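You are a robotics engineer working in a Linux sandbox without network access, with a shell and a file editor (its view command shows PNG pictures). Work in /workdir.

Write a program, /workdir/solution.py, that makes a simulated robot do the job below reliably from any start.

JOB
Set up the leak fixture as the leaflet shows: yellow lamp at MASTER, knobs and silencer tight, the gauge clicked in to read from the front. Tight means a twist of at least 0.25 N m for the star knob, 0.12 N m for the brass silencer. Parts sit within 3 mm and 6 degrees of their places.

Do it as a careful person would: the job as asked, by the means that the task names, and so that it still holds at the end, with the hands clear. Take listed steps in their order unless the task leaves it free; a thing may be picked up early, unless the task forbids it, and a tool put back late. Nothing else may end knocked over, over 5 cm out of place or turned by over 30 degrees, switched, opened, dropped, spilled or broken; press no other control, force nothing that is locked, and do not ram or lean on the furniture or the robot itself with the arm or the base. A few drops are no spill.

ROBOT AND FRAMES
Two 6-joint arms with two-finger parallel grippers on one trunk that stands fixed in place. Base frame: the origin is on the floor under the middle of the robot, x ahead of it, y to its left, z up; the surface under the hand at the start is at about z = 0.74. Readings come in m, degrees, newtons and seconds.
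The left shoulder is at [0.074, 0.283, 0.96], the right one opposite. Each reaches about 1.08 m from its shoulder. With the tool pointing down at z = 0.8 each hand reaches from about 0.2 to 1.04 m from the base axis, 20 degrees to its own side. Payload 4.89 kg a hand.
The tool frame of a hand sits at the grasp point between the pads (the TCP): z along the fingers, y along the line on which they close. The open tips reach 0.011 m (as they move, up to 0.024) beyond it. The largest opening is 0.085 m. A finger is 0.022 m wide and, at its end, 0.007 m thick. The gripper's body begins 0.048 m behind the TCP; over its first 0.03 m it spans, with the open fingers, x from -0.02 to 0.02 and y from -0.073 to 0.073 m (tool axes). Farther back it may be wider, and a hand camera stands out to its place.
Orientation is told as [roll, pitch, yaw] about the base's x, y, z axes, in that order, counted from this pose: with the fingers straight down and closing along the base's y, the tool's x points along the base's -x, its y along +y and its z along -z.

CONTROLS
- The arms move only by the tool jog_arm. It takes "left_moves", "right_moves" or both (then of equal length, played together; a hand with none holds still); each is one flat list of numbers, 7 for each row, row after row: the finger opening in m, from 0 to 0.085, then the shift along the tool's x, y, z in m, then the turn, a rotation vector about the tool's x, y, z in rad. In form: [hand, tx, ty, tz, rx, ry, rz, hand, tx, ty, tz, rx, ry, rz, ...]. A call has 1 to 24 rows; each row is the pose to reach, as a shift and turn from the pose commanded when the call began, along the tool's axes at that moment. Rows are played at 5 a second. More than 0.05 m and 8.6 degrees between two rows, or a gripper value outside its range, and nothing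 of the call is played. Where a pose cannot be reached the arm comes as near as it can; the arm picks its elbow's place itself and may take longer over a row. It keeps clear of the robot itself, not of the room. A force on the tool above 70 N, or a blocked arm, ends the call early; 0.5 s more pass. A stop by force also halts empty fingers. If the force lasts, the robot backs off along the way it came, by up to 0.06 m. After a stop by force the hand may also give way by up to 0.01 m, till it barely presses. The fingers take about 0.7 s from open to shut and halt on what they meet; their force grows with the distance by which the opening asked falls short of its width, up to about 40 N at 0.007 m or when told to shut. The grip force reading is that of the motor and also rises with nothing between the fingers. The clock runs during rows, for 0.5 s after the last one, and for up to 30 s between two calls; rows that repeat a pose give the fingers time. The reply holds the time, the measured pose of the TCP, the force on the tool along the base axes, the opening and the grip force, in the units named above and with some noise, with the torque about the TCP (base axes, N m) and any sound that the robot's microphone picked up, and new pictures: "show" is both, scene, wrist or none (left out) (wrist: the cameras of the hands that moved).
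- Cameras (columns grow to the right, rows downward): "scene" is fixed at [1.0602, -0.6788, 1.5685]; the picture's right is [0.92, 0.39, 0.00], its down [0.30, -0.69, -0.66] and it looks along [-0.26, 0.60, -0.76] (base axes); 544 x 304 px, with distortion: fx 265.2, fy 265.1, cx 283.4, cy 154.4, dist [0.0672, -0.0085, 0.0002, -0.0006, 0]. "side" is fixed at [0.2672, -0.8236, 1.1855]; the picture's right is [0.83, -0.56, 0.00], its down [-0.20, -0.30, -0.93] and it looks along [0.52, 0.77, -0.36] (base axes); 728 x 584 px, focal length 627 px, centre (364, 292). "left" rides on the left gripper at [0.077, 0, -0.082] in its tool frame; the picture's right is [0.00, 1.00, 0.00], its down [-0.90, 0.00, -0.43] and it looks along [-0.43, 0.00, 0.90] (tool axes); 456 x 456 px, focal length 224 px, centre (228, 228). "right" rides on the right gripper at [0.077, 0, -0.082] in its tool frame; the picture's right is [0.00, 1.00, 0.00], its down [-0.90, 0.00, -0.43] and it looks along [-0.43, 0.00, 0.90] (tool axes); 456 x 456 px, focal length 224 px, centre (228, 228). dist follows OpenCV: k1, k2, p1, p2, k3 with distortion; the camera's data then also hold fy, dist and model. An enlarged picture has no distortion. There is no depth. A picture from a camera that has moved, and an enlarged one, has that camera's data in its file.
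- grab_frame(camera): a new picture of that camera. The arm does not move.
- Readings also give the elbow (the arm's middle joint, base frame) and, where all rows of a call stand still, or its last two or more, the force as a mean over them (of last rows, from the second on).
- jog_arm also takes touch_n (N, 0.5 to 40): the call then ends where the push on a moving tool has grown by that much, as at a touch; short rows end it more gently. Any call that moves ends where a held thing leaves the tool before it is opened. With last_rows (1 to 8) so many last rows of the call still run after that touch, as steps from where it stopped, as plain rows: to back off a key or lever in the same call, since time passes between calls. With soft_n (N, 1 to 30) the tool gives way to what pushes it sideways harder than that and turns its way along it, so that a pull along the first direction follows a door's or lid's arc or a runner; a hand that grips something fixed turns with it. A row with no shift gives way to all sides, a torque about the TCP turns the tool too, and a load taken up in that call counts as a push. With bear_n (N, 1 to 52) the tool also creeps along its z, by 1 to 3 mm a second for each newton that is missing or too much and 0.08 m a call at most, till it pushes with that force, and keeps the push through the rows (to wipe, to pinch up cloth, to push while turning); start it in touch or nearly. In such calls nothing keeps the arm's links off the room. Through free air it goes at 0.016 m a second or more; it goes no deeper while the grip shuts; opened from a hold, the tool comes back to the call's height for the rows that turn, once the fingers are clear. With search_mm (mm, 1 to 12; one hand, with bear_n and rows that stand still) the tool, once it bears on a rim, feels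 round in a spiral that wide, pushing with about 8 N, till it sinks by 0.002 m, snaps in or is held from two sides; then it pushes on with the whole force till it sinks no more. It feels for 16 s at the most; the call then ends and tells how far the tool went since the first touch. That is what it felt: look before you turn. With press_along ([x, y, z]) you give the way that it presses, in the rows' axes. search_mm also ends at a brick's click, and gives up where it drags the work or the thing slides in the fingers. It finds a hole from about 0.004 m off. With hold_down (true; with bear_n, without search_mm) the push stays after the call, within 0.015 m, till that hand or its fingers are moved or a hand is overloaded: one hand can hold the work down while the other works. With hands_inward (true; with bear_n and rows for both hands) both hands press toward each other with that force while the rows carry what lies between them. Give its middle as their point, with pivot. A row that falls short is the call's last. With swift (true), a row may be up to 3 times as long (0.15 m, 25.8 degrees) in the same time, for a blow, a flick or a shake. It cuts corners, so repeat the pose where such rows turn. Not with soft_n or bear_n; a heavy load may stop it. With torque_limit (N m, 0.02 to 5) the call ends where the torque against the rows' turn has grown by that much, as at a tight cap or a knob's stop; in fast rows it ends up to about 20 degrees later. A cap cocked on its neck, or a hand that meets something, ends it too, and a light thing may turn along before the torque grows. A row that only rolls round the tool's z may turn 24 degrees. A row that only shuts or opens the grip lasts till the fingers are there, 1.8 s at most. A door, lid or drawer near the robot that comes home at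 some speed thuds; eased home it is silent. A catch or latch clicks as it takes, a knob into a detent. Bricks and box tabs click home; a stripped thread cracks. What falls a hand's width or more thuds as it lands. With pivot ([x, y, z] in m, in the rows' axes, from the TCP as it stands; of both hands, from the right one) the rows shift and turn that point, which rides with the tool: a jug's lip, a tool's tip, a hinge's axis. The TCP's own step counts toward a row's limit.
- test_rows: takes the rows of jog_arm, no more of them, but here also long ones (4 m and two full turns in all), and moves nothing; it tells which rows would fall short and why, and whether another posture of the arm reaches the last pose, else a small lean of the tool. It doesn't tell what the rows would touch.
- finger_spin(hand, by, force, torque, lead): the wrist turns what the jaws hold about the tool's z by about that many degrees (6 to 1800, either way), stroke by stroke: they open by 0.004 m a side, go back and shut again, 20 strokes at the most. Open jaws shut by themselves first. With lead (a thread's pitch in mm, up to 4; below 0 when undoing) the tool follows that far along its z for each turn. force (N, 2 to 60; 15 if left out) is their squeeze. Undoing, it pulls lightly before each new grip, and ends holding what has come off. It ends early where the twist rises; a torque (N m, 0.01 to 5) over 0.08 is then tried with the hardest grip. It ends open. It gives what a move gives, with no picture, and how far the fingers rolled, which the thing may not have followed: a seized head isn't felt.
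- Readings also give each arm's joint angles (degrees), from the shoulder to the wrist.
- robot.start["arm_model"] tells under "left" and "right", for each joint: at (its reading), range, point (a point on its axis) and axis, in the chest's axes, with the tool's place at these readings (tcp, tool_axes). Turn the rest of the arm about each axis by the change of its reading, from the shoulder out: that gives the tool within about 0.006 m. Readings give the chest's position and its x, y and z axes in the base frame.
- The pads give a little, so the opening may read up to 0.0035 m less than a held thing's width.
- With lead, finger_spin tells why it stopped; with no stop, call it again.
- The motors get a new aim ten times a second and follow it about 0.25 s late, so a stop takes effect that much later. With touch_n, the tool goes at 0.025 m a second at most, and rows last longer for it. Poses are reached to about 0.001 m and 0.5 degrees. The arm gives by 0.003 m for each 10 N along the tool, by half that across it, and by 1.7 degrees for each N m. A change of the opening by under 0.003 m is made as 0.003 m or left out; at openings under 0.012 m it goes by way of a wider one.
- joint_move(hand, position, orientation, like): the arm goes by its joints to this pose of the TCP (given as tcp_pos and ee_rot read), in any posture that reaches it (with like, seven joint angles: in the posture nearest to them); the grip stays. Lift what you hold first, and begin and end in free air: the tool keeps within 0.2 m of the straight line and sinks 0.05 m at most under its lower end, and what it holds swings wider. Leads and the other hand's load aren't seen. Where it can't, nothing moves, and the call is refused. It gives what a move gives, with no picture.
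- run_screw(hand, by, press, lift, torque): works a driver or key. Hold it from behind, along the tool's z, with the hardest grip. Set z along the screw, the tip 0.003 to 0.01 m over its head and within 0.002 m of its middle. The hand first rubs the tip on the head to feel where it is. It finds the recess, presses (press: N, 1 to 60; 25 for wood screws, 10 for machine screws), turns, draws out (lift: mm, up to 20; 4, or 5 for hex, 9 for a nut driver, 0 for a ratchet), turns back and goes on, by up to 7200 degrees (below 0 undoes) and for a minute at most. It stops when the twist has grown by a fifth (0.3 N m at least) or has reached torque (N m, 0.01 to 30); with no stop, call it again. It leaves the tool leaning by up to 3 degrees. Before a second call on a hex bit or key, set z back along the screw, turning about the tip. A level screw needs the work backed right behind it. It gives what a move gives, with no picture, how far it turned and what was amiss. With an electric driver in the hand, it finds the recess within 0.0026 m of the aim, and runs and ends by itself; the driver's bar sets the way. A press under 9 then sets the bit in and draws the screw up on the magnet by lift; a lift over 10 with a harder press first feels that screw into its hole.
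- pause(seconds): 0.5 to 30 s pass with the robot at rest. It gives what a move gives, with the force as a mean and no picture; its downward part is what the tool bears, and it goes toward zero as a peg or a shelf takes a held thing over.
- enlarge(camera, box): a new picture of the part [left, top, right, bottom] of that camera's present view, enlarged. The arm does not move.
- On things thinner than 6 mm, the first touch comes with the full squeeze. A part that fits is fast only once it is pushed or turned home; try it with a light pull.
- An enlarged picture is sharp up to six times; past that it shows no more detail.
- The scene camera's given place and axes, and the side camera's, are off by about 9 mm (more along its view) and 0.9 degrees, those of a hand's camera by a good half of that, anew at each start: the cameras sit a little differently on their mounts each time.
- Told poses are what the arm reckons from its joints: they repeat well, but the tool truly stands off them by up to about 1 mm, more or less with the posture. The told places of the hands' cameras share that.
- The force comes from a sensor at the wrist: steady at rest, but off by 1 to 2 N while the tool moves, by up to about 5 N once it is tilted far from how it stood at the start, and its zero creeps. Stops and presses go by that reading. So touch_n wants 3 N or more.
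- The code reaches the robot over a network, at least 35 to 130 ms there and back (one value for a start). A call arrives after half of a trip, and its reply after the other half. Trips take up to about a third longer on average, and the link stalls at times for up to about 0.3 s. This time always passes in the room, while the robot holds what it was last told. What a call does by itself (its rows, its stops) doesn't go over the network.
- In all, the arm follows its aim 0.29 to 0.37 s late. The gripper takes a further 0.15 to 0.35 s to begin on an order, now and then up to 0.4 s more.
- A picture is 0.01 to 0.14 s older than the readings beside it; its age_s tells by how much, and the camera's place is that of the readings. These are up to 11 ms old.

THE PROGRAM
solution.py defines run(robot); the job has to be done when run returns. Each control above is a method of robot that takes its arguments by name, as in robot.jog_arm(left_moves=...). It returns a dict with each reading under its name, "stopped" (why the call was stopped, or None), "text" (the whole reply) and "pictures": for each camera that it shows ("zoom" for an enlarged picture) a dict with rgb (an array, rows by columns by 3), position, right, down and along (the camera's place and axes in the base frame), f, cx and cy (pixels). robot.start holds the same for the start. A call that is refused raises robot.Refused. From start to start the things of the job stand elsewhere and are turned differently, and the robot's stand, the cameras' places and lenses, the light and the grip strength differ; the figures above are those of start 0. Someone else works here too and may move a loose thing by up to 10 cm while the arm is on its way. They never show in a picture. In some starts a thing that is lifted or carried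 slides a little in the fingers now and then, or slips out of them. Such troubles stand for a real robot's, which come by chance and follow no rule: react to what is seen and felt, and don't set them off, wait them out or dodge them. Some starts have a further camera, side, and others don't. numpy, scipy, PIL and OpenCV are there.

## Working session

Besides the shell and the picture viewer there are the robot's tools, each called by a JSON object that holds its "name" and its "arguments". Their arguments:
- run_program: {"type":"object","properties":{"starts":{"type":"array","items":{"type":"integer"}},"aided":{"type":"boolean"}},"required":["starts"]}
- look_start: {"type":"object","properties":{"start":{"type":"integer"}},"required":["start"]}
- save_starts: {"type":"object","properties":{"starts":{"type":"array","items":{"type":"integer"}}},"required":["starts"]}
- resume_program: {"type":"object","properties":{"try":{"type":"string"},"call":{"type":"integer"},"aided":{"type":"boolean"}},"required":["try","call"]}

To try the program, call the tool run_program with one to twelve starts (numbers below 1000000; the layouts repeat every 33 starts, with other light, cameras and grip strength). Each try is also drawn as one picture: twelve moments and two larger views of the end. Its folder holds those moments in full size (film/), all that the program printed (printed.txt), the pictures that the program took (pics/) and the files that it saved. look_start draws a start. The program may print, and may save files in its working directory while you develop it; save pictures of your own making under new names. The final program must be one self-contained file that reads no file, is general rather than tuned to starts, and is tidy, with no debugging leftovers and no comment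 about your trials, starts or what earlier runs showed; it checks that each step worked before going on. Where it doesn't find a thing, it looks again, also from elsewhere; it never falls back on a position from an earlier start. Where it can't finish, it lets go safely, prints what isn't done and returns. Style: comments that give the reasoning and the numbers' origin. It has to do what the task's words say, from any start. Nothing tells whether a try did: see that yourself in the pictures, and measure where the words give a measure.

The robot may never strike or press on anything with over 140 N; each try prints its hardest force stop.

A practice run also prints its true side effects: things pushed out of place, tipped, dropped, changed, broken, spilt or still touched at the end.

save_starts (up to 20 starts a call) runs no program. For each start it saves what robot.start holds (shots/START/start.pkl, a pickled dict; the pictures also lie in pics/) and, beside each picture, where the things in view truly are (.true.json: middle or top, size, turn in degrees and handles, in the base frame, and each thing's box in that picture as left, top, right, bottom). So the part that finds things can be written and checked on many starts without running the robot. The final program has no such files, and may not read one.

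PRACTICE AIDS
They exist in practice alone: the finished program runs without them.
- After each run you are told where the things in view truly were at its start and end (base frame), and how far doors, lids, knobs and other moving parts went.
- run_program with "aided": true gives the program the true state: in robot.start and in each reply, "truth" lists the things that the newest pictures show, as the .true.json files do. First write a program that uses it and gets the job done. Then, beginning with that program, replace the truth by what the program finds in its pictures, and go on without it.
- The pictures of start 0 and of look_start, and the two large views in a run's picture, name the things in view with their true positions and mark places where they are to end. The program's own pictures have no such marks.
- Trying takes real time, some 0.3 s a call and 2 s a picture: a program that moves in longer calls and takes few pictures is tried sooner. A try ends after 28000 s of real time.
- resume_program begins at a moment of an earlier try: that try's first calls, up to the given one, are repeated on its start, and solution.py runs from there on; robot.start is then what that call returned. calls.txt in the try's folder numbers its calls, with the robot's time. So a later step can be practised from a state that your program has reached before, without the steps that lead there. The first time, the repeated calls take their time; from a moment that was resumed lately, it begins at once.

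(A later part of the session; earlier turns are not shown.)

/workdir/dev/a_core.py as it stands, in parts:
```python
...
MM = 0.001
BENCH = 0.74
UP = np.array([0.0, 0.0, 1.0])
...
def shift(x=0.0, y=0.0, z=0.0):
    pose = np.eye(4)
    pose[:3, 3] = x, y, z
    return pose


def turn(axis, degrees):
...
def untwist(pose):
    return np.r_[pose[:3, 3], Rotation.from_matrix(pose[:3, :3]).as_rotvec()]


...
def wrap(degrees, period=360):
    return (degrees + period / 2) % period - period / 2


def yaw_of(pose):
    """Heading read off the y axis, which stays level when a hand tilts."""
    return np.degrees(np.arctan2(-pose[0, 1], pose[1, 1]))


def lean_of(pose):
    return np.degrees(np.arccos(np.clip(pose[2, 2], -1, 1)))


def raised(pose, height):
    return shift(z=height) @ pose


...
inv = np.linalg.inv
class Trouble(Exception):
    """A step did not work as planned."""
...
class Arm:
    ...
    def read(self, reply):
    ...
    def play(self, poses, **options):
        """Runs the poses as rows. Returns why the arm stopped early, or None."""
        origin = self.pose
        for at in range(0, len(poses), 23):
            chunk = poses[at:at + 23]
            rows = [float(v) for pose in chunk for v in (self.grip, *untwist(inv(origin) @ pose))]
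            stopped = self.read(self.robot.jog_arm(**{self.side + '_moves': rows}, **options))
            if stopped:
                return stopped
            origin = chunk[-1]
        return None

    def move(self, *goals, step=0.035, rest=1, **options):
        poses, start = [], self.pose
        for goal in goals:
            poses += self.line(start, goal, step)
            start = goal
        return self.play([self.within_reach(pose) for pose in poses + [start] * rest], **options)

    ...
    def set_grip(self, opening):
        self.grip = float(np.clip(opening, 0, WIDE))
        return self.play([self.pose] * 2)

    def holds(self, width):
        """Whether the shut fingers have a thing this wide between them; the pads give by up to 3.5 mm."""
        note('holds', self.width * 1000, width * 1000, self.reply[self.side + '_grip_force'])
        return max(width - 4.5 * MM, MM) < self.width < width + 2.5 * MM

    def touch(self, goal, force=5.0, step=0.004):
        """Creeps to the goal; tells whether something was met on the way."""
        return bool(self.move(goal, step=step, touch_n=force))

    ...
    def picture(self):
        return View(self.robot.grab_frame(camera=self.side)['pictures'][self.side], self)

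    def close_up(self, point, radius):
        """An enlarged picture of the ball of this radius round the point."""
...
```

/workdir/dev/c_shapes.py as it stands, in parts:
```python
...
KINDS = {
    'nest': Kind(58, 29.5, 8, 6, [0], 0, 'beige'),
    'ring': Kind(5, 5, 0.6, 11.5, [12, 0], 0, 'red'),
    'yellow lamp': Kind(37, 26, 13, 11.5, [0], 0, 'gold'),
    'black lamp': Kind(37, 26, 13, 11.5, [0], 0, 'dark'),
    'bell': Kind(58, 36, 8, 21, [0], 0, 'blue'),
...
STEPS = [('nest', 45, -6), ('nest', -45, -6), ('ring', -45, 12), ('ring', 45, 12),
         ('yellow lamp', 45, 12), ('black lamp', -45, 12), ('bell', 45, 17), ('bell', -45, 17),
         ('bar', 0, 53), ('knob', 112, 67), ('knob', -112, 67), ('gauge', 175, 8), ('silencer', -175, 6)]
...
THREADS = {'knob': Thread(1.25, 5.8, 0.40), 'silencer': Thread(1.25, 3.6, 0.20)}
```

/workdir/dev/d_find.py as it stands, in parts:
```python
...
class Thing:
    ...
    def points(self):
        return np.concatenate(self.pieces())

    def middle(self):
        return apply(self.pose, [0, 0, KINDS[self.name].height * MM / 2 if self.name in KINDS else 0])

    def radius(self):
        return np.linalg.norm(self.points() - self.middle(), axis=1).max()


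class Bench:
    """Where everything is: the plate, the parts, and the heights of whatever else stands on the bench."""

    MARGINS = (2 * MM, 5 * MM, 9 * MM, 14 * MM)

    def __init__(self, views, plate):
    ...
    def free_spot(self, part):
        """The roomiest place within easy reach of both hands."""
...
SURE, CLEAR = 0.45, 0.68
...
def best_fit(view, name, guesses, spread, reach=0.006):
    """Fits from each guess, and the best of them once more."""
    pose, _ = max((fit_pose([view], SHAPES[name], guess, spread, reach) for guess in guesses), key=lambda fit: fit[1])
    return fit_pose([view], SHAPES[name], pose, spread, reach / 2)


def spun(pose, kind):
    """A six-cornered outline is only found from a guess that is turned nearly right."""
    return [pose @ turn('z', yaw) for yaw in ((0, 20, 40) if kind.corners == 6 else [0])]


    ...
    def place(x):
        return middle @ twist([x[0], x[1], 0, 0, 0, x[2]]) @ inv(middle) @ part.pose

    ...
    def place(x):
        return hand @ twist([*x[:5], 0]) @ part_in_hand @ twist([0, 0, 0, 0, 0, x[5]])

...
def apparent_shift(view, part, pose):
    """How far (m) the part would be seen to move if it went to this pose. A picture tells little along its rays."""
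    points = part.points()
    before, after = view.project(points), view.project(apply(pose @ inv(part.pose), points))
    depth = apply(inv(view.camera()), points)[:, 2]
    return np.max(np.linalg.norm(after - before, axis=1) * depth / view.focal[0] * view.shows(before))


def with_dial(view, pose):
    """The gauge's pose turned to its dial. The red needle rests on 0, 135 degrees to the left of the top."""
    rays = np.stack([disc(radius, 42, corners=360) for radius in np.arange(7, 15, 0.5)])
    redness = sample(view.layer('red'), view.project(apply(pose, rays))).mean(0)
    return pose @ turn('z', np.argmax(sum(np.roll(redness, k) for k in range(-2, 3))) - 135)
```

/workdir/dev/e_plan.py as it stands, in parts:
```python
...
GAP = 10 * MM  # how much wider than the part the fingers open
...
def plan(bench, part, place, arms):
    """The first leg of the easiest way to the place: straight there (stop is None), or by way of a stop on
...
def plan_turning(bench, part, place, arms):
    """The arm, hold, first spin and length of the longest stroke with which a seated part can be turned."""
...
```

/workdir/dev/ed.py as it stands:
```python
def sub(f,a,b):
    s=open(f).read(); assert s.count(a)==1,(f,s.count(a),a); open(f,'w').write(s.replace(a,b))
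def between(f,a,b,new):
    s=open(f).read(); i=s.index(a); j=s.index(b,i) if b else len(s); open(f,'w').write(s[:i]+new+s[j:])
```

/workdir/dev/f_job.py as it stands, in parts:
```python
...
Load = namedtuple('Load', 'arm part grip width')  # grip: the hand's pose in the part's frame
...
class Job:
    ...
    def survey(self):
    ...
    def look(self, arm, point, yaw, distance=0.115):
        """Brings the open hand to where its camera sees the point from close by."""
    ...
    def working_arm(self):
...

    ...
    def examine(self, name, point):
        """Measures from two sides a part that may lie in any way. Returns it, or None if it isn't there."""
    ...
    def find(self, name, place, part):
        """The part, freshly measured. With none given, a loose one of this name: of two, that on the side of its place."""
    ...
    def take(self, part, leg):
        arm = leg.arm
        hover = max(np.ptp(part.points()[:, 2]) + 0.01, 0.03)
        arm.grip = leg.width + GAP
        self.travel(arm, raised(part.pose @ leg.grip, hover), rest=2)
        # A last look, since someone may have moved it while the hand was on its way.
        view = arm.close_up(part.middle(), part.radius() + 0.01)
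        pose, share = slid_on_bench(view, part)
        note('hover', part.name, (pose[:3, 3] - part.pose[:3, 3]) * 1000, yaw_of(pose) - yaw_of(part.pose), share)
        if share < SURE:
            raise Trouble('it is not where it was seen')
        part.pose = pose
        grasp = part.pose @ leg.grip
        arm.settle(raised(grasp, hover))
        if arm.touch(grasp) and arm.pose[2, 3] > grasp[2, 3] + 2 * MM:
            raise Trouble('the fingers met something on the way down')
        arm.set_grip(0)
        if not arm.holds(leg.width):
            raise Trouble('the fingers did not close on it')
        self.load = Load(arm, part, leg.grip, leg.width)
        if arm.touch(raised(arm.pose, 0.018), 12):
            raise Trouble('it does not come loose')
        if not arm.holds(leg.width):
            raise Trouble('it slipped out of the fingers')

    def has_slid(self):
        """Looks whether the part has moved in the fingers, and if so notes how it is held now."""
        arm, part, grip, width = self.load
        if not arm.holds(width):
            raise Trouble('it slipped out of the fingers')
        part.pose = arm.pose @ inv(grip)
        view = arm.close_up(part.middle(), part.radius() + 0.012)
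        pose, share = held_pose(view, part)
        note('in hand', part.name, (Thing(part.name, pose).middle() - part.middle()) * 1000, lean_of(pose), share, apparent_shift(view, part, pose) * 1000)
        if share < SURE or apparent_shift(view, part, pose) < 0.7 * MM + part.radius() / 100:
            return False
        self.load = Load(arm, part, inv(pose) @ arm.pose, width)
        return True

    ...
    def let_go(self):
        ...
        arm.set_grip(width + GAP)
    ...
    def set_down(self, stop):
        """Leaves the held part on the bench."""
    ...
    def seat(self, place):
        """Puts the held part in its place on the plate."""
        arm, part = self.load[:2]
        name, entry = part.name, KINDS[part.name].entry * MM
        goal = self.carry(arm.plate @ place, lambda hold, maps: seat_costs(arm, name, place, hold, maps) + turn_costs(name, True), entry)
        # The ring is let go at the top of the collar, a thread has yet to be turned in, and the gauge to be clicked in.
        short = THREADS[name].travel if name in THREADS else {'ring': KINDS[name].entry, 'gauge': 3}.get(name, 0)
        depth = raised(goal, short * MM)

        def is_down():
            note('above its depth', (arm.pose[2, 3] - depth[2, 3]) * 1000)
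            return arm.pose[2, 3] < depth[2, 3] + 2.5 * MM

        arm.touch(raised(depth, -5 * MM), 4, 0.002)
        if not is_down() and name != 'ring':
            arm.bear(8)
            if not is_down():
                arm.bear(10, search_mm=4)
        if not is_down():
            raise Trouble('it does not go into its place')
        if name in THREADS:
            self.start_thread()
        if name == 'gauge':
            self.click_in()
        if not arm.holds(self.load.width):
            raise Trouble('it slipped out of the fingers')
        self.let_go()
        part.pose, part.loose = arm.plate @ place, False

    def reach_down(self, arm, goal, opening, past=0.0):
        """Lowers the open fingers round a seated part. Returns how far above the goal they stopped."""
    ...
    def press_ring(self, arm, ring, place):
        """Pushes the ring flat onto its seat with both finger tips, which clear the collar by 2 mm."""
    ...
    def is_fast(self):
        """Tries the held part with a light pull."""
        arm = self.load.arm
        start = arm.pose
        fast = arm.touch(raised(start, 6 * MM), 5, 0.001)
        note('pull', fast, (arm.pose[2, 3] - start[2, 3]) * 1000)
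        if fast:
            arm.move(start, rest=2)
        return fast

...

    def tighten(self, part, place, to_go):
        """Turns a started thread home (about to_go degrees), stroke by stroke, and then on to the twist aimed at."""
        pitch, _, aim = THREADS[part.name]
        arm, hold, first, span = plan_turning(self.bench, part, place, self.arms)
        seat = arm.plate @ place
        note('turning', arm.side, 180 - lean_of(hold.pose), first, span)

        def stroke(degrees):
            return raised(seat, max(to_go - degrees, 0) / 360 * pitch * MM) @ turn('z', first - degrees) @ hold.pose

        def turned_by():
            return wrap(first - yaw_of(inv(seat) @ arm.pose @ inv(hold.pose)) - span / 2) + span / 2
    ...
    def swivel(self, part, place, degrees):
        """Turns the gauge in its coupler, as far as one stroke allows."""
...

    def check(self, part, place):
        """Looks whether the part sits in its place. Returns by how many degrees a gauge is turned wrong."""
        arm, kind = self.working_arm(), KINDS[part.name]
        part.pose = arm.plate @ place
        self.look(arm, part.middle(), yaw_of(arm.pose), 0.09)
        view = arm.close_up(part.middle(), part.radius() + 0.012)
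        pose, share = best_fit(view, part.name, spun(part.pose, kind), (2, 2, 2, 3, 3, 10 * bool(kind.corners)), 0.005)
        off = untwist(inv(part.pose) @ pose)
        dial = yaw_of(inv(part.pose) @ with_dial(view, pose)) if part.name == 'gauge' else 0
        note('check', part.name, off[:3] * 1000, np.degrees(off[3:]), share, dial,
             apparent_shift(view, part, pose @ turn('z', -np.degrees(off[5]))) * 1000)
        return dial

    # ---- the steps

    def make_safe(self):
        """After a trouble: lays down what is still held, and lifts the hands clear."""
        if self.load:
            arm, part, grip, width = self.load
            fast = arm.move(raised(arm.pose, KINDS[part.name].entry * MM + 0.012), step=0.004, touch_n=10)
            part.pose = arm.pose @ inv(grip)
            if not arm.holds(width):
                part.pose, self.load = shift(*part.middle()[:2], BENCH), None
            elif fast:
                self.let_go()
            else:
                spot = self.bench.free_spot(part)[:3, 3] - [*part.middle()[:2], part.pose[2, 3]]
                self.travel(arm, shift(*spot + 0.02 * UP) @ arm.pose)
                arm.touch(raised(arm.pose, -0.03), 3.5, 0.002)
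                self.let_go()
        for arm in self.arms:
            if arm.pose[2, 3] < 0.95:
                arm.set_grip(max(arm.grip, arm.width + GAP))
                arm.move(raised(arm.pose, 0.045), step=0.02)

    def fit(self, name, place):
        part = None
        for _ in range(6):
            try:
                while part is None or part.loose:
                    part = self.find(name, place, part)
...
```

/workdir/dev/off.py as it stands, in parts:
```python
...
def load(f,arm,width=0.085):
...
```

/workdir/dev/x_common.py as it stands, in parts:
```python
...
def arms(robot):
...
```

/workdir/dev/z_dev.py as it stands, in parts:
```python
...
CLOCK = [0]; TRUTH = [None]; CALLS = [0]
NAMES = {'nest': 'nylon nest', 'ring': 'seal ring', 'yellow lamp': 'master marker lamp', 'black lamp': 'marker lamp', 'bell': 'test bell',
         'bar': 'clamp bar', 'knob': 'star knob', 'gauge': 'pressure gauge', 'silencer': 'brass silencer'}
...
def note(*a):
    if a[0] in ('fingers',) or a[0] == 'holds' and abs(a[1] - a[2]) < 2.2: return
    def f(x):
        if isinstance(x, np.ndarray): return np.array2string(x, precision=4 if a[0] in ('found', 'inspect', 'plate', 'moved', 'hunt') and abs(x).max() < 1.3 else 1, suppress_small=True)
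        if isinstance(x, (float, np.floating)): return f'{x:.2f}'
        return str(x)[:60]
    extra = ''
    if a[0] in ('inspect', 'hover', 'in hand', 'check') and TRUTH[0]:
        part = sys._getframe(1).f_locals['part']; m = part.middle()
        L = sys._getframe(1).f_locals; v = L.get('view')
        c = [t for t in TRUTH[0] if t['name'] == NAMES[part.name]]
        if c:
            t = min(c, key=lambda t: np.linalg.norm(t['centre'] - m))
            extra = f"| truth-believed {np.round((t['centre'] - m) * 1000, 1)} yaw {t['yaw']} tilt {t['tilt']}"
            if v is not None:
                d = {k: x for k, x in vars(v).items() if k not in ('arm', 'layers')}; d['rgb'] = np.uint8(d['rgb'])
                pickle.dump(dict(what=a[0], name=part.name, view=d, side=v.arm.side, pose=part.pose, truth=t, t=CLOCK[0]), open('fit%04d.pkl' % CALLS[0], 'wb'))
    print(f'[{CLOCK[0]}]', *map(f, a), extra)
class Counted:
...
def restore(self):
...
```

```bash
cd /workdir/dev && grep -h "pressed\|above its\|pull " ../runs/01[67]_start*/printed.txt | awk '{print $2,$3,$4,$5}' | sort | tr '\n' ';' | cut -c1-3000; echo; python3 - <<'E'
from ed import *
f='f_job.py'
sub(f,'''        self.load = Load(arm, part, leg.grip, leg.width)
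        if arm.touch(raised(arm.pose, 0.018), 12):
            raise Trouble('it does not come loose')
        if not arm.holds(leg.width):
            raise Trouble('it slipped out of the fingers')
''','''        self.load = Load(arm, part, leg.grip, leg.width)

    def check_hold(self):
        if not self.load.arm.holds(self.load.width):
            raise Trouble('it slipped out of the fingers')

    def lift(self):
        """Draws the held part straight up out of whatever it stands in; the heaviest, the bar, weighs under 9 N."""
        arm, part = self.load[:2]
        stuck = arm.touch(raised(arm.pose, max(KINDS[part.name].entry * MM, 0.018)), 12)
        self.check_hold()
        if stuck:
            raise Trouble('it does not come loose')
''')
sub(f,'''        if not arm.holds(width):
            raise Trouble('it slipped out of the fingers')
        part.pose = arm.pose @ inv(grip)
        view''','''        self.check_hold()
        part.pose = arm.pose @ inv(grip)
        view''')
sub(f,'''            note('above its depth', (arm.pose[2, 3] - depth[2, 3]) * 1000)
''','''            note('above its depth', (arm.pose[2, 3] - depth[2, 3]) * 1000)
            self.check_hold()
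''')
sub(f,'''        if not arm.holds(self.load.width):
            raise Trouble('it slipped out of the fingers')
        self.let_go()
        part.pose, part.loose = arm.plate @ place, False
''','''        self.check_hold()
        self.let_go()
        part.pose, part.loose = arm.plate @ place, False
''')
sub(f,'''        note('pull', fast, (arm.pose[2, 3] - start[2, 3]) * 1000)
''','''        note('pull', fast, (arm.pose[2, 3] - start[2, 3]) * 1000)
        self.check_hold()
''')
between(f,'    def check(self, part, place):',None,'''    def check(self, part, place):
        """Looks whether the part sits in its place. Returns by how many degrees a gauge is turned wrong."""
        arm, kind = self.working_arm(), KINDS[part.name]
        seat = part.pose = arm.plate @ place
        self.look(arm, part.middle(), yaw_of(arm.pose), 0.09)
        view = arm.close_up(part.middle(), part.radius() + 0.012)
        pose, share = best_fit(view, part.name, spun(seat, kind), (2, 2, 2, 3, 3, 10 * bool(kind.corners)), 0.005)
        if kind.corners == 6:
            part.pose = seat @ turn('z', yaw_of(inv(seat) @ pose))
        note('check', part.name, untwist(inv(seat) @ pose)[:3] * 1000, np.degrees(untwist(inv(seat) @ pose)[3:]), share,
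             yaw_of(inv(seat) @ with_dial(view, pose)) if part.name == 'gauge' else 0, apparent_shift(view, part, pose) * 1000)
        if share > SURE and apparent_shift(view, part, pose) < 2.5 * MM:
            return yaw_of(inv(seat) @ with_dial(view, pose)) if part.name == 'gauge' else 0
        # One picture can mislead, so a doubt is settled from two sides.
        self.bench.things.remove(part)
        found = self.examine(part.name, part.middle())
        self.bench.things.append(part)
        if found is None or not found.is_over(seat, 3 * MM, 6):
            raise Trouble('it does not sit in its place')
        return yaw_of(inv(seat) @ found.pose) if part.name == 'gauge' else 0

    # ---- the steps

    def bring(self, part, place):
        """Takes the part to its place, or one leg of the way there."""
        seat, entry = self.arms[0].plate @ place, KINDS[part.name].entry * MM
        leg = plan(self.bench, part, place, self.arms)
        # A part that has slipped may have fallen into its place by itself.
        begun = part.is_over(seat, entry + 3 * MM, 20)
        if part.name == 'ring' and begun or part.name not in (*THREADS, 'gauge') and part.is_over(seat, 2 * MM, 4):
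            part.pose, part.loose = seat, False
            return
        if leg.cost == np.inf:
            raise Trouble('there is no room to grip it')
        note('leg', leg.cost, leg.arm.side, yaw_of(part.pose @ leg.grip), 180 - lean_of(part.pose @ leg.grip), leg.stop is not None)
        self.take(part, leg)
        if begun and part.name in (*THREADS, 'gauge') and self.is_fast():
            self.let_go()
            part.loose = False
            return
        self.lift()
        if leg.stop is None:
            self.seat(place)
        else:
            self.set_down(leg.stop)

    def secure(self, part, place):
        """Presses or screws a part home that is in its place, and checks it."""
        if part.name == 'ring':
            self.press_ring(self.working_arm(), part, place)
        if part.name in THREADS:
            self.tighten(part, place)
        for _ in range(5):
            askew = self.check(part, place)
            if abs(askew) < 2.5:
                return
            self.swivel(part, place, -askew)
        raise Trouble('it does not face the front')

    def make_safe(self):
        """After a trouble: lays down what is still held, and lifts the hands clear."""
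        if self.load:
            arm, part, grip, width = self.load
            stuck = arm.touch(raised(arm.pose, KINDS[part.name].entry * MM + 0.012), 10, 0.002)
            part.pose = arm.pose @ inv(grip)
            if not arm.holds(width):
                part.pose, self.load = shift(*part.middle()[:2], BENCH) @ turn('z', yaw_of(part.pose)), None
            elif stuck:
                self.let_go()
            else:
                spot = self.bench.free_spot(part)[:3, 3] - [*part.middle()[:2], part.points()[:, 2].min()]
                self.travel(arm, shift(*spot + 0.04 * UP) @ arm.pose)
                arm.touch(raised(arm.pose, -0.05), 3.5, 0.002)
                self.let_go()
        for arm in self.arms:
            if arm.pose[2, 3] < 0.95:
                arm.set_grip(max(arm.grip, arm.width + GAP))
                arm.move(raised(arm.pose, 0.045), step=0.02)

    def fit(self, name, place):
        """One step of the leaflet. After any trouble the part is looked for anew."""
        part = None
        for attempt in range(10):
            try:
                if attempt:
                    self.make_safe()
                for _ in range(5):
                    part = self.find(name, place, part)
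                    self.bring(part, place)
                    if not part.loose:
                        return self.secure(part, place)
            except Trouble as trouble:
                print(f'{name}: {trouble}')
                if part:
                    part.loose = True
        raise Trouble(f'the {name} could not be fitted')

    def withdraw(self):
        for _ in range(3):
            try:
                if self.load or any(arm.pose[2, 3] < 0.83 for arm in self.arms):
                    self.make_safe()
                for arm in self.arms if self.bench else []:
                    self.travel(arm, arm.home)
                return
            except Trouble as trouble:
                print(f'On the way back: {trouble}')


def run(robot):
    job, to_do = Job(robot), list(STEPS)
    try:
        job.survey()
        while to_do:
            name, y, z = to_do[0]
            note('=====', name, y)
            job.fit(name, shift(0, y * MM, z * MM) @ turn('z', 90 if name == 'bar' else 0))
            to_do.pop(0)
        print('The fixture is set up.')
    except Trouble as trouble:
        print(f'Stopped: {trouble}. Not done:', ', '.join(name for name, _, _ in to_do))
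    job.withdraw()
''')
sub(f,'''    def tighten(self, part, place, to_go):
        """Turns a started thread home (about to_go degrees), stroke by stroke, and then on to the twist aimed at."""
        pitch, _, aim = THREADS[part.name]
''','''    def tighten(self, part, place):
        """Turns a started thread home, stroke by stroke, and then on to the twist aimed at."""
        pitch, travel, aim = THREADS[part.name]
        to_go = travel / pitch * 360 - 60
''')
f='d_find.py'
sub(f,'''        return np.linalg.norm(self.points() - self.middle(), axis=1).max()
''','''        return np.linalg.norm(self.points() - self.middle(), axis=1).max()

    def is_over(self, seat, height, lean):
        """Whether it is within 3 mm of the seat sideways, and within this height and lean of it."""
        x, y, z = self.middle() - Thing(self.name, seat).middle()
        turned = wrap(yaw_of(self.pose) - yaw_of(seat), 180) if self.name == 'bar' else 0
        return np.hypot(x, y) < 3 * MM and abs(z) < height and lean_of(self.pose) < lean and abs(turned) < 3
''')
f='a_core.py'
sub(f,'''            stopped = self.read(self.robot.jog_arm(**{self.side + '_moves': rows}, **options))
''','''            try:
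                stopped = self.read(self.robot.jog_arm(**{self.side + '_moves': rows}, **options))
            except self.robot.Refused as refusal:
                raise Trouble(f'a move was refused: {refusal}') from refusal
''')
E
cat > fast.py <<'E'
Job.tighten = lambda *a: None
_check = Job.check
Job.check = lambda self, part, place: 0 if part.name in THREADS else _check(self, part, place)
E
grep -h "bar" ../runs/017_start2/printed.txt | head; grep -B2 -A12 "===== bar" ../runs/017_start2/printed.txt | cut -c1-160
```

```text
above its depth -0.06;above its depth -0.06;above its depth -0.07;above its depth -0.10;above its depth -0.10;above its depth -0.11;above its depth -0.11;above its depth -0.13;above its depth -0.13;above its depth -0.14;above its depth -0.14;above its depth -0.16;above its depth -0.16;above its depth -0.22;above its depth -0.22;above its depth -0.24;above its depth -0.24;above its depth -0.27;above its depth -0.27;above its depth -0.34;above its depth -0.34;above its depth -0.39;above its depth -0.39;above its depth -0.43;above its depth -0.43;above its depth -0.45;above its depth -0.47;above its depth -0.47;above its depth -0.52;above its depth -0.52;above its depth -0.62;above its depth -0.62;above its depth -0.65;above its depth -0.65;above its depth -0.72;above its depth -0.72;above its depth -0.73;above its depth -0.73;above its depth -0.91;above its depth -0.91;above its depth -0.97;above its depth -0.97;above its depth -1.02;above its depth -1.02;above its depth -1.16;above its depth -1.16;above its depth -1.18;above its depth -1.18;above its depth -1.21;above its depth -1.21;above its depth -1.25;above its depth -1.33;above its depth -1.33;above its depth -1.39;above its depth -1.39;above its depth -1.53;above its depth -1.53;above its depth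 -1.62;above its depth -1.62;above its depth -1.71;above its depth -1.71;above its depth -1.87;above its depth -1.87;above its depth -1.97;above its depth -1.97;above its depth -2.16;above its depth -2.23;above its depth -2.23;above its depth -2.27;above its depth -2.27;above its depth -3.23;above its depth -6.59;above its depth 0.01;above its depth 0.01;above its depth 0.05;above its depth 0.05;above its depth 0.07;above its depth 0.07;above its depth 0.07;above its depth 0.07;above its depth 0.12;above its depth 0.12;above its depth 0.13;above its depth 0.13;above its depth 0.16;above its depth 0.16;above its depth 0.21;above its depth 0.21;above its depth 0.21;above its depth 0.21;above its depth 0.21;above its depth 0.21;above its depth 0.25;above its depth 0.25;above its depth 0.33;above its depth 0.33;above its depth 0.35;above its depth 0.35;above its depth 0.46;above its depth 0.46;above its depth 0.49;above its depth 0.49;above its depth 0.49;above its depth 0.54;above its depth 0.54;above its depth 0.70;above its depth 0.70;above its depth 0.97;above its depth 0.97;above its depth 1.00;above its depth 1.00;above its depth 1.07;above its depth 1.07;above its depth 1.07;above its depth 1.07;above its depth 1.13;above its depth 1.13;above its depth 1.16;above its depth 1.16;above its depth 1.46;above its depth 1.46;above its depth 1.68;above its depth 1.68;above its depth 1.76;above its depth 1.76;above its depth 10.11;above its depth 11.93;above its depth 12.04;above its depth 12.06;above its depth 15.05;above its depth 18.14;above its depth 18.73;above its depth 2.31;above its depth 2.31;above its depth 2.56;above its depth 2.91;above its depth 3.45;above its depth 4.04;above its depth 4.25;ab

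[64.1] found bar [ 0.63  -0.234  0.74 ] 1.03 
[368.0] ===== bar 0 
[373.0] inspect bar [ 0.63  -0.234  0.74 ] [ 0.6312 -0.234   0.74  ] 174.44 0.00 0.84 | truth-believed [ 1. -0.  0.] yaw -5.0 tilt 0
[378.5] hover bar [-0.3 -0.   0. ] 0.06 0.99 | truth-believed [-0.2  0.   0. ] yaw -5.0 tilt 0
[391.5] in hand bar [ 0.  -0.7  0.1] 2.04 0.00 4.91 | truth-believed [0.  0.7 0.2] yaw 90.0 tilt 0
[402.5] check bar [ 0.2  0.6 -0.1] [ 0.1 -0.   0. ] 0.90 0 0.71 | truth-believed [ 0.   0.5 -0.4] yaw 90.0 tilt 0
[362.7] above its depth -0.34 
[368.0] check bell [-1.1 -0.3 -0.5] [-1.7  2.7 -0. ] 0.78 0 1.06 | truth-believed [-1.  -0.5 -0.4] yaw 141.0 tilt 0
[368.0] ===== bar 0 
STATE 8 call 206
[373.0] inspect bar [ 0.63  -0.234  0.74 ] [ 0.6312 -0.234   0.74  ] 174.44 0.00 0.84 | truth-believed [ 1. -0.  0.] yaw -5.0 tilt 0
[373.0] leg 8.64 right -5.56 15.00 False 
[378.5] hover bar [-0.3 -0.   0. ] 0.06 0.99 | truth-believed [-0.2  0.   0. ] yaw -5.0 tilt 0
[391.5] in hand bar [ 0.  -0.7  0.1] 2.04 0.00 4.91 | truth-believed [0.  0.7 0.2] yaw 90.0 tilt 0
   [397.6] right p=[890.  -51.4 842.6] w=28.1 gf=34.9 F=[-0.7 -1.4 -0.3] M=[ 0.09  0.04 -0.17] stop=stopped in row 15 (right hand): the force on the tool change
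[397.6] above its depth 0.12 
[397.6] above its depth 0.12 
[402.5] check bar [ 0.2  0.6 -0.1] [ 0.1 -0.   0. ] 0.90 0 0.71 | truth-believed [ 0.   0.5 -0.4] yaw 90.0 tilt 0
[402.5] ===== knob 112 
STATE 9 call 225
[407.5] inspect knob [ 0.748 -0.326  0.74 ] [ 0.7508 -0.3269  0.74  ] -6.35 0.00 0.92 | truth-believed [ 3. -1.  0.] yaw -96.0 tilt 0
```

```bash
cd /workdir/dev && grep -h "pressed\|pull " ../runs/01[67]_start*/printed.txt | awk '{print $2,$3,$4}' | sort | tr '\n' ';'; python3 - <<'E'
from ed import *
f='f_job.py'
sub(f,"max(KINDS[part.name].entry * MM, 0.018)","0.022")
sub(f,'''        arm, part = self.load[:2]
        stuck = arm.touch(raised(arm.pose, 0.022), 12)''','''        arm = self.load.arm
        stuck = arm.touch(raised(arm.pose, 0.022), 12)''')
f='z_dev.py'
sub(f,"    print(f'[{CLOCK[0]}]', *map(f, a), extra)","""    if a[0] == 'examine':
        L = sys._getframe(1).f_locals; m = L['part'].middle()
        c = [t for t in TRUTH[0] or [] if t['name'] == NAMES[a[1]]]
        t = min(c, key=lambda t: np.linalg.norm(t['centre'] - m)) if c else None
        if t: extra = f"| truth-believed {np.round((t['centre'] - m) * 1000, 1)} yaw {t['yaw']} tilt {t['tilt']}"
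        ds = [{k: (np.uint8(x) if k == 'rgb' else x) for k, x in vars(v).items() if k not in ('arm', 'layers')} for v in L['views']]
        pickle.dump(dict(name=a[1], views=ds, side=L['arm'].side, mount=L['arm'].mount, spots=L['spots'], pose=L['pose'], truth=t), open('exam%04d.pkl' % CALLS[0], 'wb'))
    print(f'[{CLOCK[0]}]', *map(f, a), extra)""")
E
echo "RESUME=('017_start0', 12)" > r.py; ./mk r.py
```

```text
pressed -0.03 ;pressed -0.12 ;pressed -0.12 ;pressed -0.14 ;pressed -0.18 ;pressed -0.49 ;pressed -0.51 ;pressed -0.84 ;pressed -1.00 ;pressed -1.28 ;pressed -1.53 ;pull True 0.00;pull True 0.00;pull True 0.00;pull True 0.00;pull True 0.00;pull True 0.00;pull True 0.00;pull True 0.00;pull True 0.00;pull True 0.00;pull True 0.00;pull True 0.00;pull True 0.00;pull True 0.00;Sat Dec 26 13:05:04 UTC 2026
```

{"name": "resume_program", "arguments": {"try": "017_start0", "call": 314, "aided": true}}

```text
start 0: the program ran to its end; ended at 823 s after 116 calls; force stops 0; side effects: none; picture: runs/018_start0/film.png
truly, at the start (base frame, m): nylon nest middle [0.688, 0.089, 0.755], turned -48.0 degrees; seal ring middle [0.62, -0.272, 0.754], turned -68.0 degrees; master marker lamp middle [0.791, -0.125, 0.753], turned 44.0 degrees; test bell middle [0.682, 0.253, 0.758], turned 165.0 degrees; nylon nest middle [0.809, 0.134, 0.755], turned 166.0 degrees; seal ring middle [0.654, -0.356, 0.754], turned -68.0 degrees; marker lamp middle [0.779, -0.019, 0.753], turned -91.0 degrees; test bell middle [0.94, 0.416, 0.758], turned 127.0 degrees; clamp bar middle [0.609, -0.088, 0.747], turned -157.0 degrees; star knob middle [0.927, -0.342, 0.752], turned -75.0 degrees; star knob middle [0.962, -0.419, 0.752], turned -118.0 degrees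; pressure gauge middle [0.809, 0.294, 0.767], turned -39.0 degrees; brass silencer middle [0.91, 0.185, 0.751], turned 162.0 degrees; seal rest middle [0.637, -0.314, 0.746], turned -68.0 degrees; fittings holder middle [0.8, 0.268, 0.75], turned -109.0 degrees
truly, at the end (base frame, m): nylon nest middle [0.89, -0.095, 0.77], turned -36.0 degrees; seal ring middle [0.889, -0.006, 0.776], turned -87.0 degrees; master marker lamp middle [0.89, -0.006, 0.787], turned 62.0 degrees; test bell middle [0.891, -0.095, 0.797], turned 141.0 degrees; nylon nest middle [0.89, -0.005, 0.77], turned 118.0 degrees; seal ring middle [0.89, -0.095, 0.776], turned -43.0 degrees; marker lamp middle [0.89, -0.096, 0.787], turned -72.0 degrees; test bell middle [0.89, -0.004, 0.797], turned 85.0 degrees; clamp bar middle [0.891, -0.049, 0.822], turned -90.0 degrees; star knob middle [0.89, 0.062, 0.847], turned -73.0 degrees; star knob middle [0.89, -0.162, 0.847], turned -131.0 degrees; pressure gauge middle [0.89, 0.125, 0.791], turned -90.0 degrees; brass silencer middle [0.89, -0.225, 0.787], turned -90.0 degrees; seal rest middle [0.637, -0.314, 0.746], turned -68.0 degrees; fittings holder middle [0.8, 0.268, 0.75], turned -109.0 degrees
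] 161.61 87.62 0.75 [array([0.908, 0.18 , 0.765]), array([0.908, 0.186, 0.765])] | truth-believed [-0.4  1.   0.7] yaw 162.0 tilt 90
[608.9] leg 29.39 left 71.43 2.93 True 
[620.2] hover silencer [0.4 0.7 0. ] 0.96 0.53 | truth-believed [-0.4  1.   0.7] yaw 162.0 tilt 90
[637.2] in hand silencer [-0.   0.5  0.4] 89.71 0.69 0.52 | truth-believed [0.1 1.  0.8] yaw 8.0 tilt 92
   [642.4] left p=[ 6.700e+02 -3.000e-01  7.644e+02] w=37.9 gf=39.3 F=[-0.3  0.3  1.3] M=[-0.03 -0.05  0.02] stop=stopped in row 9 (left hand): the force on the tool changed by as much as was asked; the c heard=None
[658.0] hunt silencer [ 0.6598 -0.0003  0.765 ] [0.656 0.    0.765] 
[667.0] examine silencer [ 0.7 -0.   0.8] 92.06 86.45 0.94 [array([0.658, 0.002, 0.765]), array([ 0.656, -0.004,  0.765 | truth-believed [ 0.2  0.4 -0.7] yaw 0.0 tilt 90
[667.0] leg 12.68 right 90.94 41.86 False 
[675.8] hover silencer [-0.8  0.4  0. ] -0.51 0.77 | truth-believed [ 0.2  0.4 -0.7] yaw 0.0 tilt 90
[692.3] in hand silencer [0.4 0.8 0.2] 0.79 0.87 0.53 | truth-believed [ 0.5 -0.7 -0.5] yaw -87.0 tilt 4
   [696.6] right p=[ 884.6 -241.4  800.7] w=21.1 gf=39.9 F=[-0.1 -0.6  1.5] M=[-0.05  0.11  0.03] stop=stopped in row 5 (right hand): the force on the tool changed by as much as was asked; the  heard=None
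[696.6] above its depth 1.53 
[696.6] above its depth 1.53 
   [701.1] right p=[ 872.8 -228.2  800.7] w=21.1 gf=39.0 F=[ 0.7  1.  -1.7] M=[0.12 0.14 0.07] stop=stopped in row 6 (right hand): the force on the tool changed by as much as was asked; the  heard=None
[701.1] pull True 0.00 
[705.5] turning right 20.00 312 96 
[716.1] stroke 976.80 96.11 0.04 None 
[724.0] stroke 880.46 95.97 0.06 None 
[731.6] stroke 784.39 95.61 0.06 None 
[738.7] stroke 688.58 95.61 0.06 None 
[746.3] stroke 592.97 95.51 0.05 None 
[754.2] stroke 497.30 95.84 0.07 None 
[762.1] stroke 401.36 95.91 0.04 None 
[769.4] stroke 305.35 95.57 0.04 None 
[778.2] stroke 209.68 95.47 0.07 None 
[786.9] stroke 114.11 95.77 0.05 None 
[795.9] stroke 18.20 95.41 0.11 None 
   [803.2] right p=[ 890.8 -228.1  800.7] w=21.1 gf=18.7 F=[ 1.3 -0.3  1.2] M=[-0.03 -0.04 -0.11] stop=stopped in row 5 (right hand): the torque grew by the amount asked; the commanded pose is  heard=None
[803.2] stroke -77.21 28.98 -0.11 stopped in row 5 (right hand): the torque grew by the amount 
[807.6] creep 30.91 0.37 
[813.3] check silencer [0.4 0.8 0.9] [ 0.3  0.4 29.2] 0.70 0 0.91 | truth-believed [0.2 0.8 0.4] yaw -90.0 tilt 0
The fixture is set up.
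```

```bash
cd /workdir; ls runs/018_start0 runs | head -80 | tr '\n' ' '; grep -h -B1 "creep" runs/0*/printed.txt | cut -c1-120 | head -60; tail -12 runs/018_start0/calls.txt | cut -c1-200
```

```text
runs: 002_start0 003_start0 004_start0 005_start0 006_start0 007_start0 008_start0 009_start0 010_start0 011_start0 012_start0 013_start15 013_start3 013_start5 013_start9 014_start1 014_start3 015_start3 016_start1 016_start3 017_start0 017_start2 017_start3 017_start4 018_start0  runs/018_start0: calls.txt exam0326.pkl exam0352.pkl film film.png fit0318.pkl fit0329.pkl fit0337.pkl fit0354.pkl fit0362.pkl fit0425.pkl pics printed.txt solution.py state12.pkl      ["right joints allow a turn about the tool's z of: [180.0, -170.0]", 'stopped in row 11 (right hand): the torque gr
creep t=381.5 p=[ 883.8 -162.5  864.7] yaw=9.2 w=35.6 gf=19.1 F=[-0.74  2.48 -0.5 ] M=[0.09 0.08 0.11] stop= {}
     ["right joints allow a turn about the tool's z of: [170.0, -170.0]"]
creep t=383.1 p=[ 883.7 -162.2  864.7] yaw=6.6 w=35.6 gf=19.0 F=[-1.33  4.5  -0.18] M=[0.32 0.14 0.14] stop= {}
     ["right joints allow a turn about the tool's z of: [170.0, -170.0]"]
creep t=384.6 p=[ 883.8 -161.9  864.5] yaw=3.5 w=35.6 gf=19.0 F=[-2.33  5.09  1.7 ] M=[0.28 0.17 0.17] stop= {}
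     ["right joints allow a turn about the tool's z of: [170.0, -180.0]"]
creep t=386.1 p=[ 883.7 -161.5  864.5] yaw=0.6 w=35.6 gf=19.0 F=[-2.17  5.27  1.71] M=[0.27 0.19 0.19] stop= {}
     ["right joints allow a turn about the tool's z of: [160.0, -180.0]"]
creep t=387.7 p=[ 883.6 -161.3  864.4] yaw=-2.2 w=35.6 gf=19.1 F=[0.14 8.93 1.16] M=[0.32 0.16 0.24] stop= {}
     ["right joints allow a turn about the tool's z of: [160.0, -180.0]"]
creep t=389.2 p=[ 883.7 -161.1  864.4] yaw=-5.1 w=35.6 gf=18.5 F=[-0.66 11.1  -0.69] M=[0.18 0.09 0.28] stop= {}
--
[577.2] stroke 227.78 59.50 -0.25 stopped in row 10 (left hand): the torque grew by the amount 
[581.6] creep 60.45 0.48 
--
[723.8] stroke 298.50 88.29 -0.29 stopped in row 13 (right hand): the torque grew by the amoun 
[728.1] creep 90.29 0.39 
[729.5] creep 93.19 0.16 
[730.8] creep 96.19 0.52 
--
[977.5] stroke 516.12 4.39 -0.09 stopped in row 2 (right hand): the torque grew by the amount 
[982.0] creep 6.47 0.14 
[983.4] creep 9.36 0.15 
[984.7] creep 12.26 0.18 
[986.0] creep 15.57 0.17 
[987.3] creep 18.27 0.19 
[988.6] creep 21.17 0.21 
--
[803.2] stroke -77.21 28.98 -0.11 stopped in row 5 (right hand): the torque grew by the amount 
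[807.6] creep 30.91 0.37 
419 801.5 s jog_arm
420 803.2 s jog_arm
421 804.6 s jog_arm
422 806.3 s jog_arm
423 807.6 s jog_arm
424 809.0 s jog_arm
425 810.5 s jog_arm
426 813.3 s jog_arm
427 813.4 s enlarge
428 818.9 s jog_arm
429 820.8 s jog_arm
430 822.8 s jog_arm
```

View /workdir/runs/018_start0/film.png

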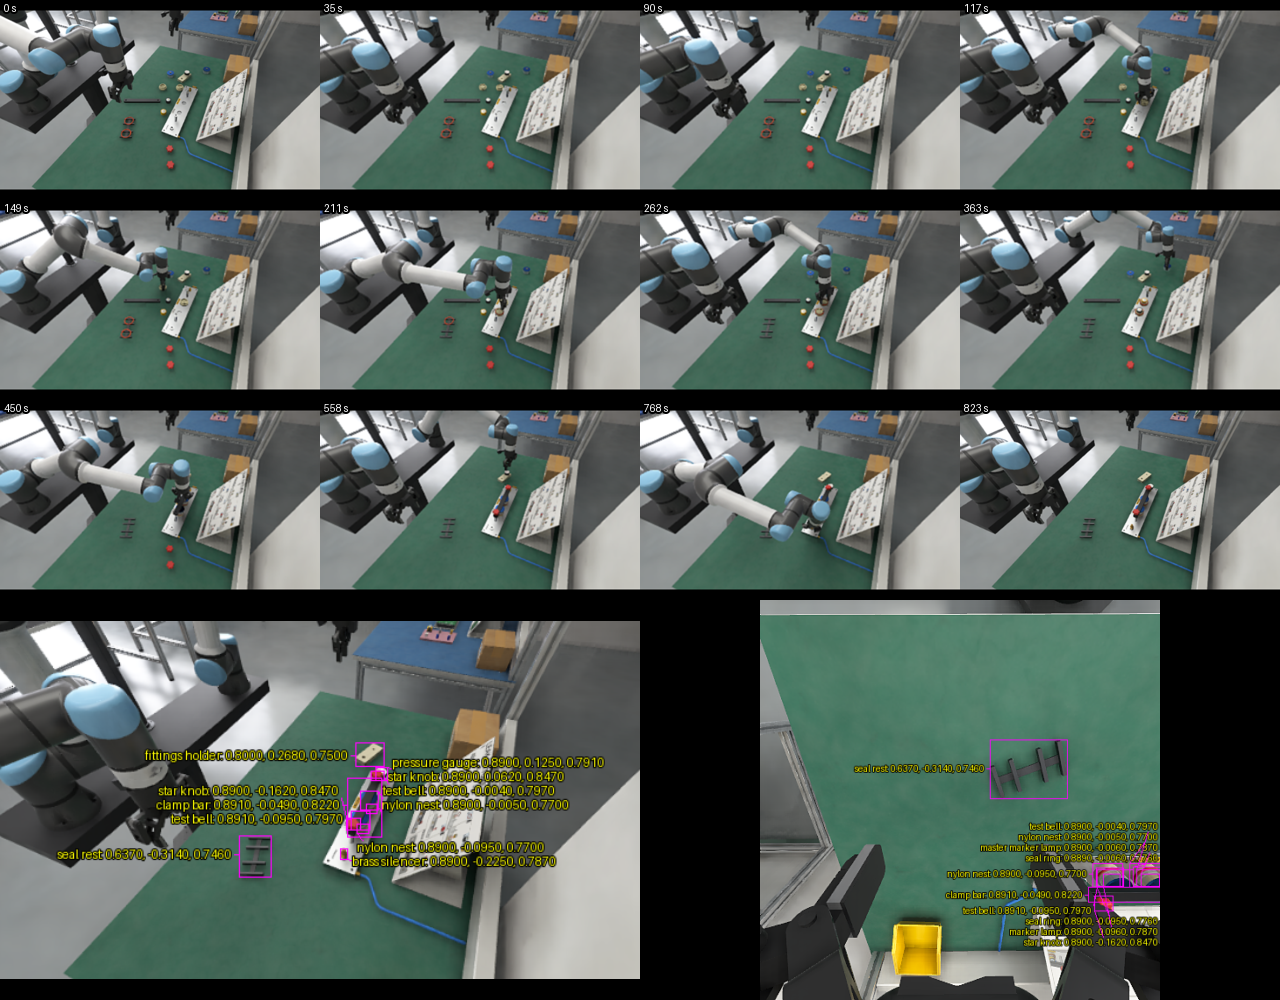

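```bash
cd /workdir/dev; cat > x7.py <<'E'
RESUME=('018_start0', 12)
def run(robot):
    robot = Counted(robot)
    job = Job(robot); restore(job)
    def probe(part, place, steps, d=1.5, limit=1.3):
        arm, hold, first, span = plan_turning(job.bench, part, place, job.arms)
        seat = arm.plate @ place
        def torque(): return (arm.moment + np.cross(arm.pose[:3, 3] - seat[:3, 3], arm.force))[2]
        def truth():
            arm.picture()
            c = [t for t in TRUTH[0] if t['name'] == NAMES[part.name]]
            t = min(c, key=lambda t: np.linalg.norm(t['centre'] - seat[:3, 3])) if c else {}
            return t.get('yaw'), t.get('centre')
        job.look(arm, seat[:3, 3], 0, 0.09)
        y0 = truth()[0]; print('true yaw', y0)
        job.reach_down(arm, seat @ turn('z', first) @ hold.pose, hold.width + GAP)
        for k in range(4):
            arm.play([arm.pose] * 3); print('free', round(torque(), 3), arm.moment, arm.force, arm.reply['text'][-0:0])
        arm.set_grip(0)
        for k in range(3):
            arm.play([arm.pose] * 3); print('shut', round(torque(), 3), arm.moment, arm.force, arm.width)
        print(truth())
        for k in range(steps):
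            arm.play([seat @ turn('z', -d) @ inv(seat) @ arm.pose] * 3)
            t1 = torque(); m1 = arm.moment
            arm.read(robot.pause(seconds=0.5))
            print('step', k, round(yaw_of(arm.pose), 1), round(t1, 3), round(torque(), 3), m1, arm.moment, arm.force, round(arm.width * 1000, 1), truth() if k % 3 == 2 else '')
            if torque() > limit or arm.reply.get('heard'): break
        arm.set_grip(hold.width + GAP); arm.move(raised(arm.pose, 0.045), step=0.02)
        print(truth())
    sil = [t for t in job.bench.things if t.name == 'silencer'][0]
    place = shift(0, -175 * MM, 6 * MM)
    sil.pose, sil.loose = job.arms[1].plate @ place, False
    print(job.arms[0].reply['text'])
    probe(sil, place, 24, 2)
    knob = min([t for t in job.bench.things if t.name == 'knob'], key=lambda t: t.pose[1, 3])
    place = shift(0, -112 * MM, 67 * MM)
    job.tighten(knob, place)
    probe(knob, place, 24, 2)
E
./mk x7.py
```

```text
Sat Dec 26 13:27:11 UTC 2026
```

{"name": "resume_program", "arguments": {"try": "018_start0", "call": 425, "aided": true}}

```text
start 0: the program ran to its end; ended at 1149 s after 216 calls; force stops 0; side effects: none; picture: runs/019_start0/film.png
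truly, at the start (base frame, m): nylon nest middle [0.688, 0.089, 0.755], turned -48.0 degrees; seal ring middle [0.62, -0.272, 0.754], turned -68.0 degrees; master marker lamp middle [0.791, -0.125, 0.753], turned 44.0 degrees; test bell middle [0.682, 0.253, 0.758], turned 165.0 degrees; nylon nest middle [0.809, 0.134, 0.755], turned 166.0 degrees; seal ring middle [0.654, -0.356, 0.754], turned -68.0 degrees; marker lamp middle [0.779, -0.019, 0.753], turned -91.0 degrees; test bell middle [0.94, 0.416, 0.758], turned 127.0 degrees; clamp bar middle [0.609, -0.088, 0.747], turned -157.0 degrees; star knob middle [0.927, -0.342, 0.752], turned -75.0 degrees; star knob middle [0.962, -0.419, 0.752], turned -118.0 degrees; pressure gauge middle [0.809, 0.294, 0.767], turned -39.0 degrees; brass silencer middle [0.91, 0.185, 0.751], turned 162.0 degrees; seal rest middle [0.637, -0.314, 0.746], turned -68.0 degrees; fittings holder middle [0.8, 0.268, 0.75], turned -109.0 degrees
truly, at the end (base frame, m): nylon nest middle [0.89, -0.095, 0.77], turned -36.0 degrees; seal ring middle [0.889, -0.006, 0.776], turned -87.0 degrees; master marker lamp middle [0.89, -0.006, 0.787], turned 62.0 degrees; test bell middle [0.891, -0.095, 0.797], turned 141.0 degrees; nylon nest middle [0.89, -0.005, 0.77], turned 118.0 degrees; seal ring middle [0.89, -0.095, 0.776], turned -43.0 degrees; marker lamp middle [0.89, -0.096, 0.787], turned -72.0 degrees; test bell middle [0.89, -0.004, 0.797], turned 85.0 degrees; clamp bar middle [0.891, -0.049, 0.822], turned -90.0 degrees; star knob middle [0.89, 0.062, 0.847], turned -73.0 degrees; star knob middle [0.89, -0.162, 0.841], turned 45.0 degrees; pressure gauge middle [0.89, 0.125, 0.791], turned -90.0 degrees; brass silencer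 middle [0.89, -0.225, 0.787], turned -90.0 degrees; leaflet middle [1.137, -0.023, 0.873], turned -89.0 degrees; seal rest middle [0.637, -0.314, 0.746], turned -68.0 degrees; fittings holder middle [0.8, 0.268, 0.75], turned -109.0 degrees
1] [-0.26  0.16  2.09] 0.0368
shut 0.09 [-0.02 -0.19  0.09] [-0.05  0.38  1.87] 0.0368
shut -0.07 [-0.06  0.01 -0.07] [-0.21  0.17  1.8 ] 0.0368
(62.0, [0.89, -0.162, 0.841])
step 0 88.2 0.41 0.31 [0.01 0.46 0.41] [-0.12  0.1   0.31] [0.21 0.13 1.48] 36.8 
step 1 86.1 0.48 0.32 [ 0.   -0.47  0.48] [-0.02  0.31  0.32] [-0.16  0.09  1.43] 36.8 
step 2 84.4 0.48 0.27 [-0.03 -0.46  0.48] [0.01 0.6  0.27] [-0.16  0.06  1.64] 36.8 (59.0, [0.89, -0.162, 0.841])
step 3 82.2 0.56 0.28 [-0.01  0.24  0.56] [-0.04 -0.39  0.28] [0.69 0.72 1.32] 36.8 
step 4 80.0 0.49 0.2 [0.   0.31 0.49] [0.06 0.68 0.2 ] [0.27 0.15 1.21] 36.4 
step 5 78.1 0.46 0.14 [-0.02  0.38  0.46] [ 0.04 -0.65  0.14] [0.21 0.24 1.34] 36.4 (57.0, [0.89, -0.162, 0.841])
step 6 75.8 0.19 0.17 [ 0.07 -0.43  0.19] [0.01 0.38 0.17] [0.02 0.09 1.32] 36.4 
step 7 74.1 0.28 0.11 [-0.06 -0.38  0.28] [0.04 0.69 0.11] [-3.7  -0.77  1.48] 36.0 
step 8 72.1 0.51 0.44 [ 0.06 -0.13  0.51] [-0.15  0.19  0.44] [0.08 0.15 1.21] 35.6 (56.0, [0.89, -0.162, 0.841])
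step 9 70.4 0.57 0.561 [0.07 0.07 0.57] [-0.26 -0.1   0.56] [-3.49 -1.14  1.36] 35.6 
step 10 68.4 0.71 0.28 [0.01 0.15 0.71] [0.34 0.67 0.28] [-0.3   0.05  1.51] 36.0 
step 11 66.4 0.531 0.432 [-0.49 -0.32  0.53] [0.26 0.32 0.43] [-3.59 -1.24  1.69] 36.0 (53.0, [0.89, -0.162, 0.841])
step 12 64.5 0.612 0.422 [0.12 0.49 0.61] [-0.34 -0.23  0.42] [-3.92 -1.87  1.41] 36.0 
step 13 62.6 0.572 0.622 [0.48 0.56 0.57] [-0.55 -0.44  0.62] [-4.2  -1.74  1.37] 36.0 
step 14 60.5 0.512 0.672 [0.44 0.5  0.51] [-0.49 -0.44  0.67] [-4.27 -1.35  1.02] 36.4 (50.0, [0.89, -0.162, 0.841])
step 15 58.7 0.682 0.552 [-0.37 -0.04  0.68] [0.42 0.56 0.55] [-4.4  -1.69  1.51] 36.4 
step 16 56.4 0.623 0.573 [0.03 0.35 0.62] [0.22 0.26 0.57] [-4.36 -1.52  1.19] 36.4 
step 17 54.5 0.693 0.383 [0.39 0.44 0.69] [0.42 0.49 0.38] [-3.58 -1.09  0.7 ] 36.8 (47.0, [0.89, -0.162, 0.841])
step 18 52.5 0.65 0.551 [0.43 0.44 0.65] [0.35 0.36 0.55] [-3.72  1.1   0.59] 36.8 
step 19 50.6 0.623 0.533 [-0.46 -0.4   0.62] [0.08 0.34 0.53] [-4.58 -0.22  0.69] 36.8 
step 20 48.4 0.784 0.253 [-0.1  -0.02  0.78] [0.56 0.59 0.25] [-5.82  1.16  1.01] 36.8 (46.0, [0.89, -0.162, 0.841])
step 21 46.3 0.542 0.509 [-0.39 -0.25  0.54] [-0.1   0.12  0.51] [-2.47  3.39  0.74] 36.8 
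step 22 44.2 0.492 0.322 [0.45 0.45 0.49] [-0.4  -0.32  0.32] [-6.03  2.09  1.18] 36.8 
step 23 42.1 0.59 0.529 [-0.26 -0.26  0.59] [-0.02  0.16  0.53] [-5.47  2.56  0.35] 36.8 (45.0, [0.89, -0.162, 0.841])
(45.0, [0.89, -0.162, 0.841])
```

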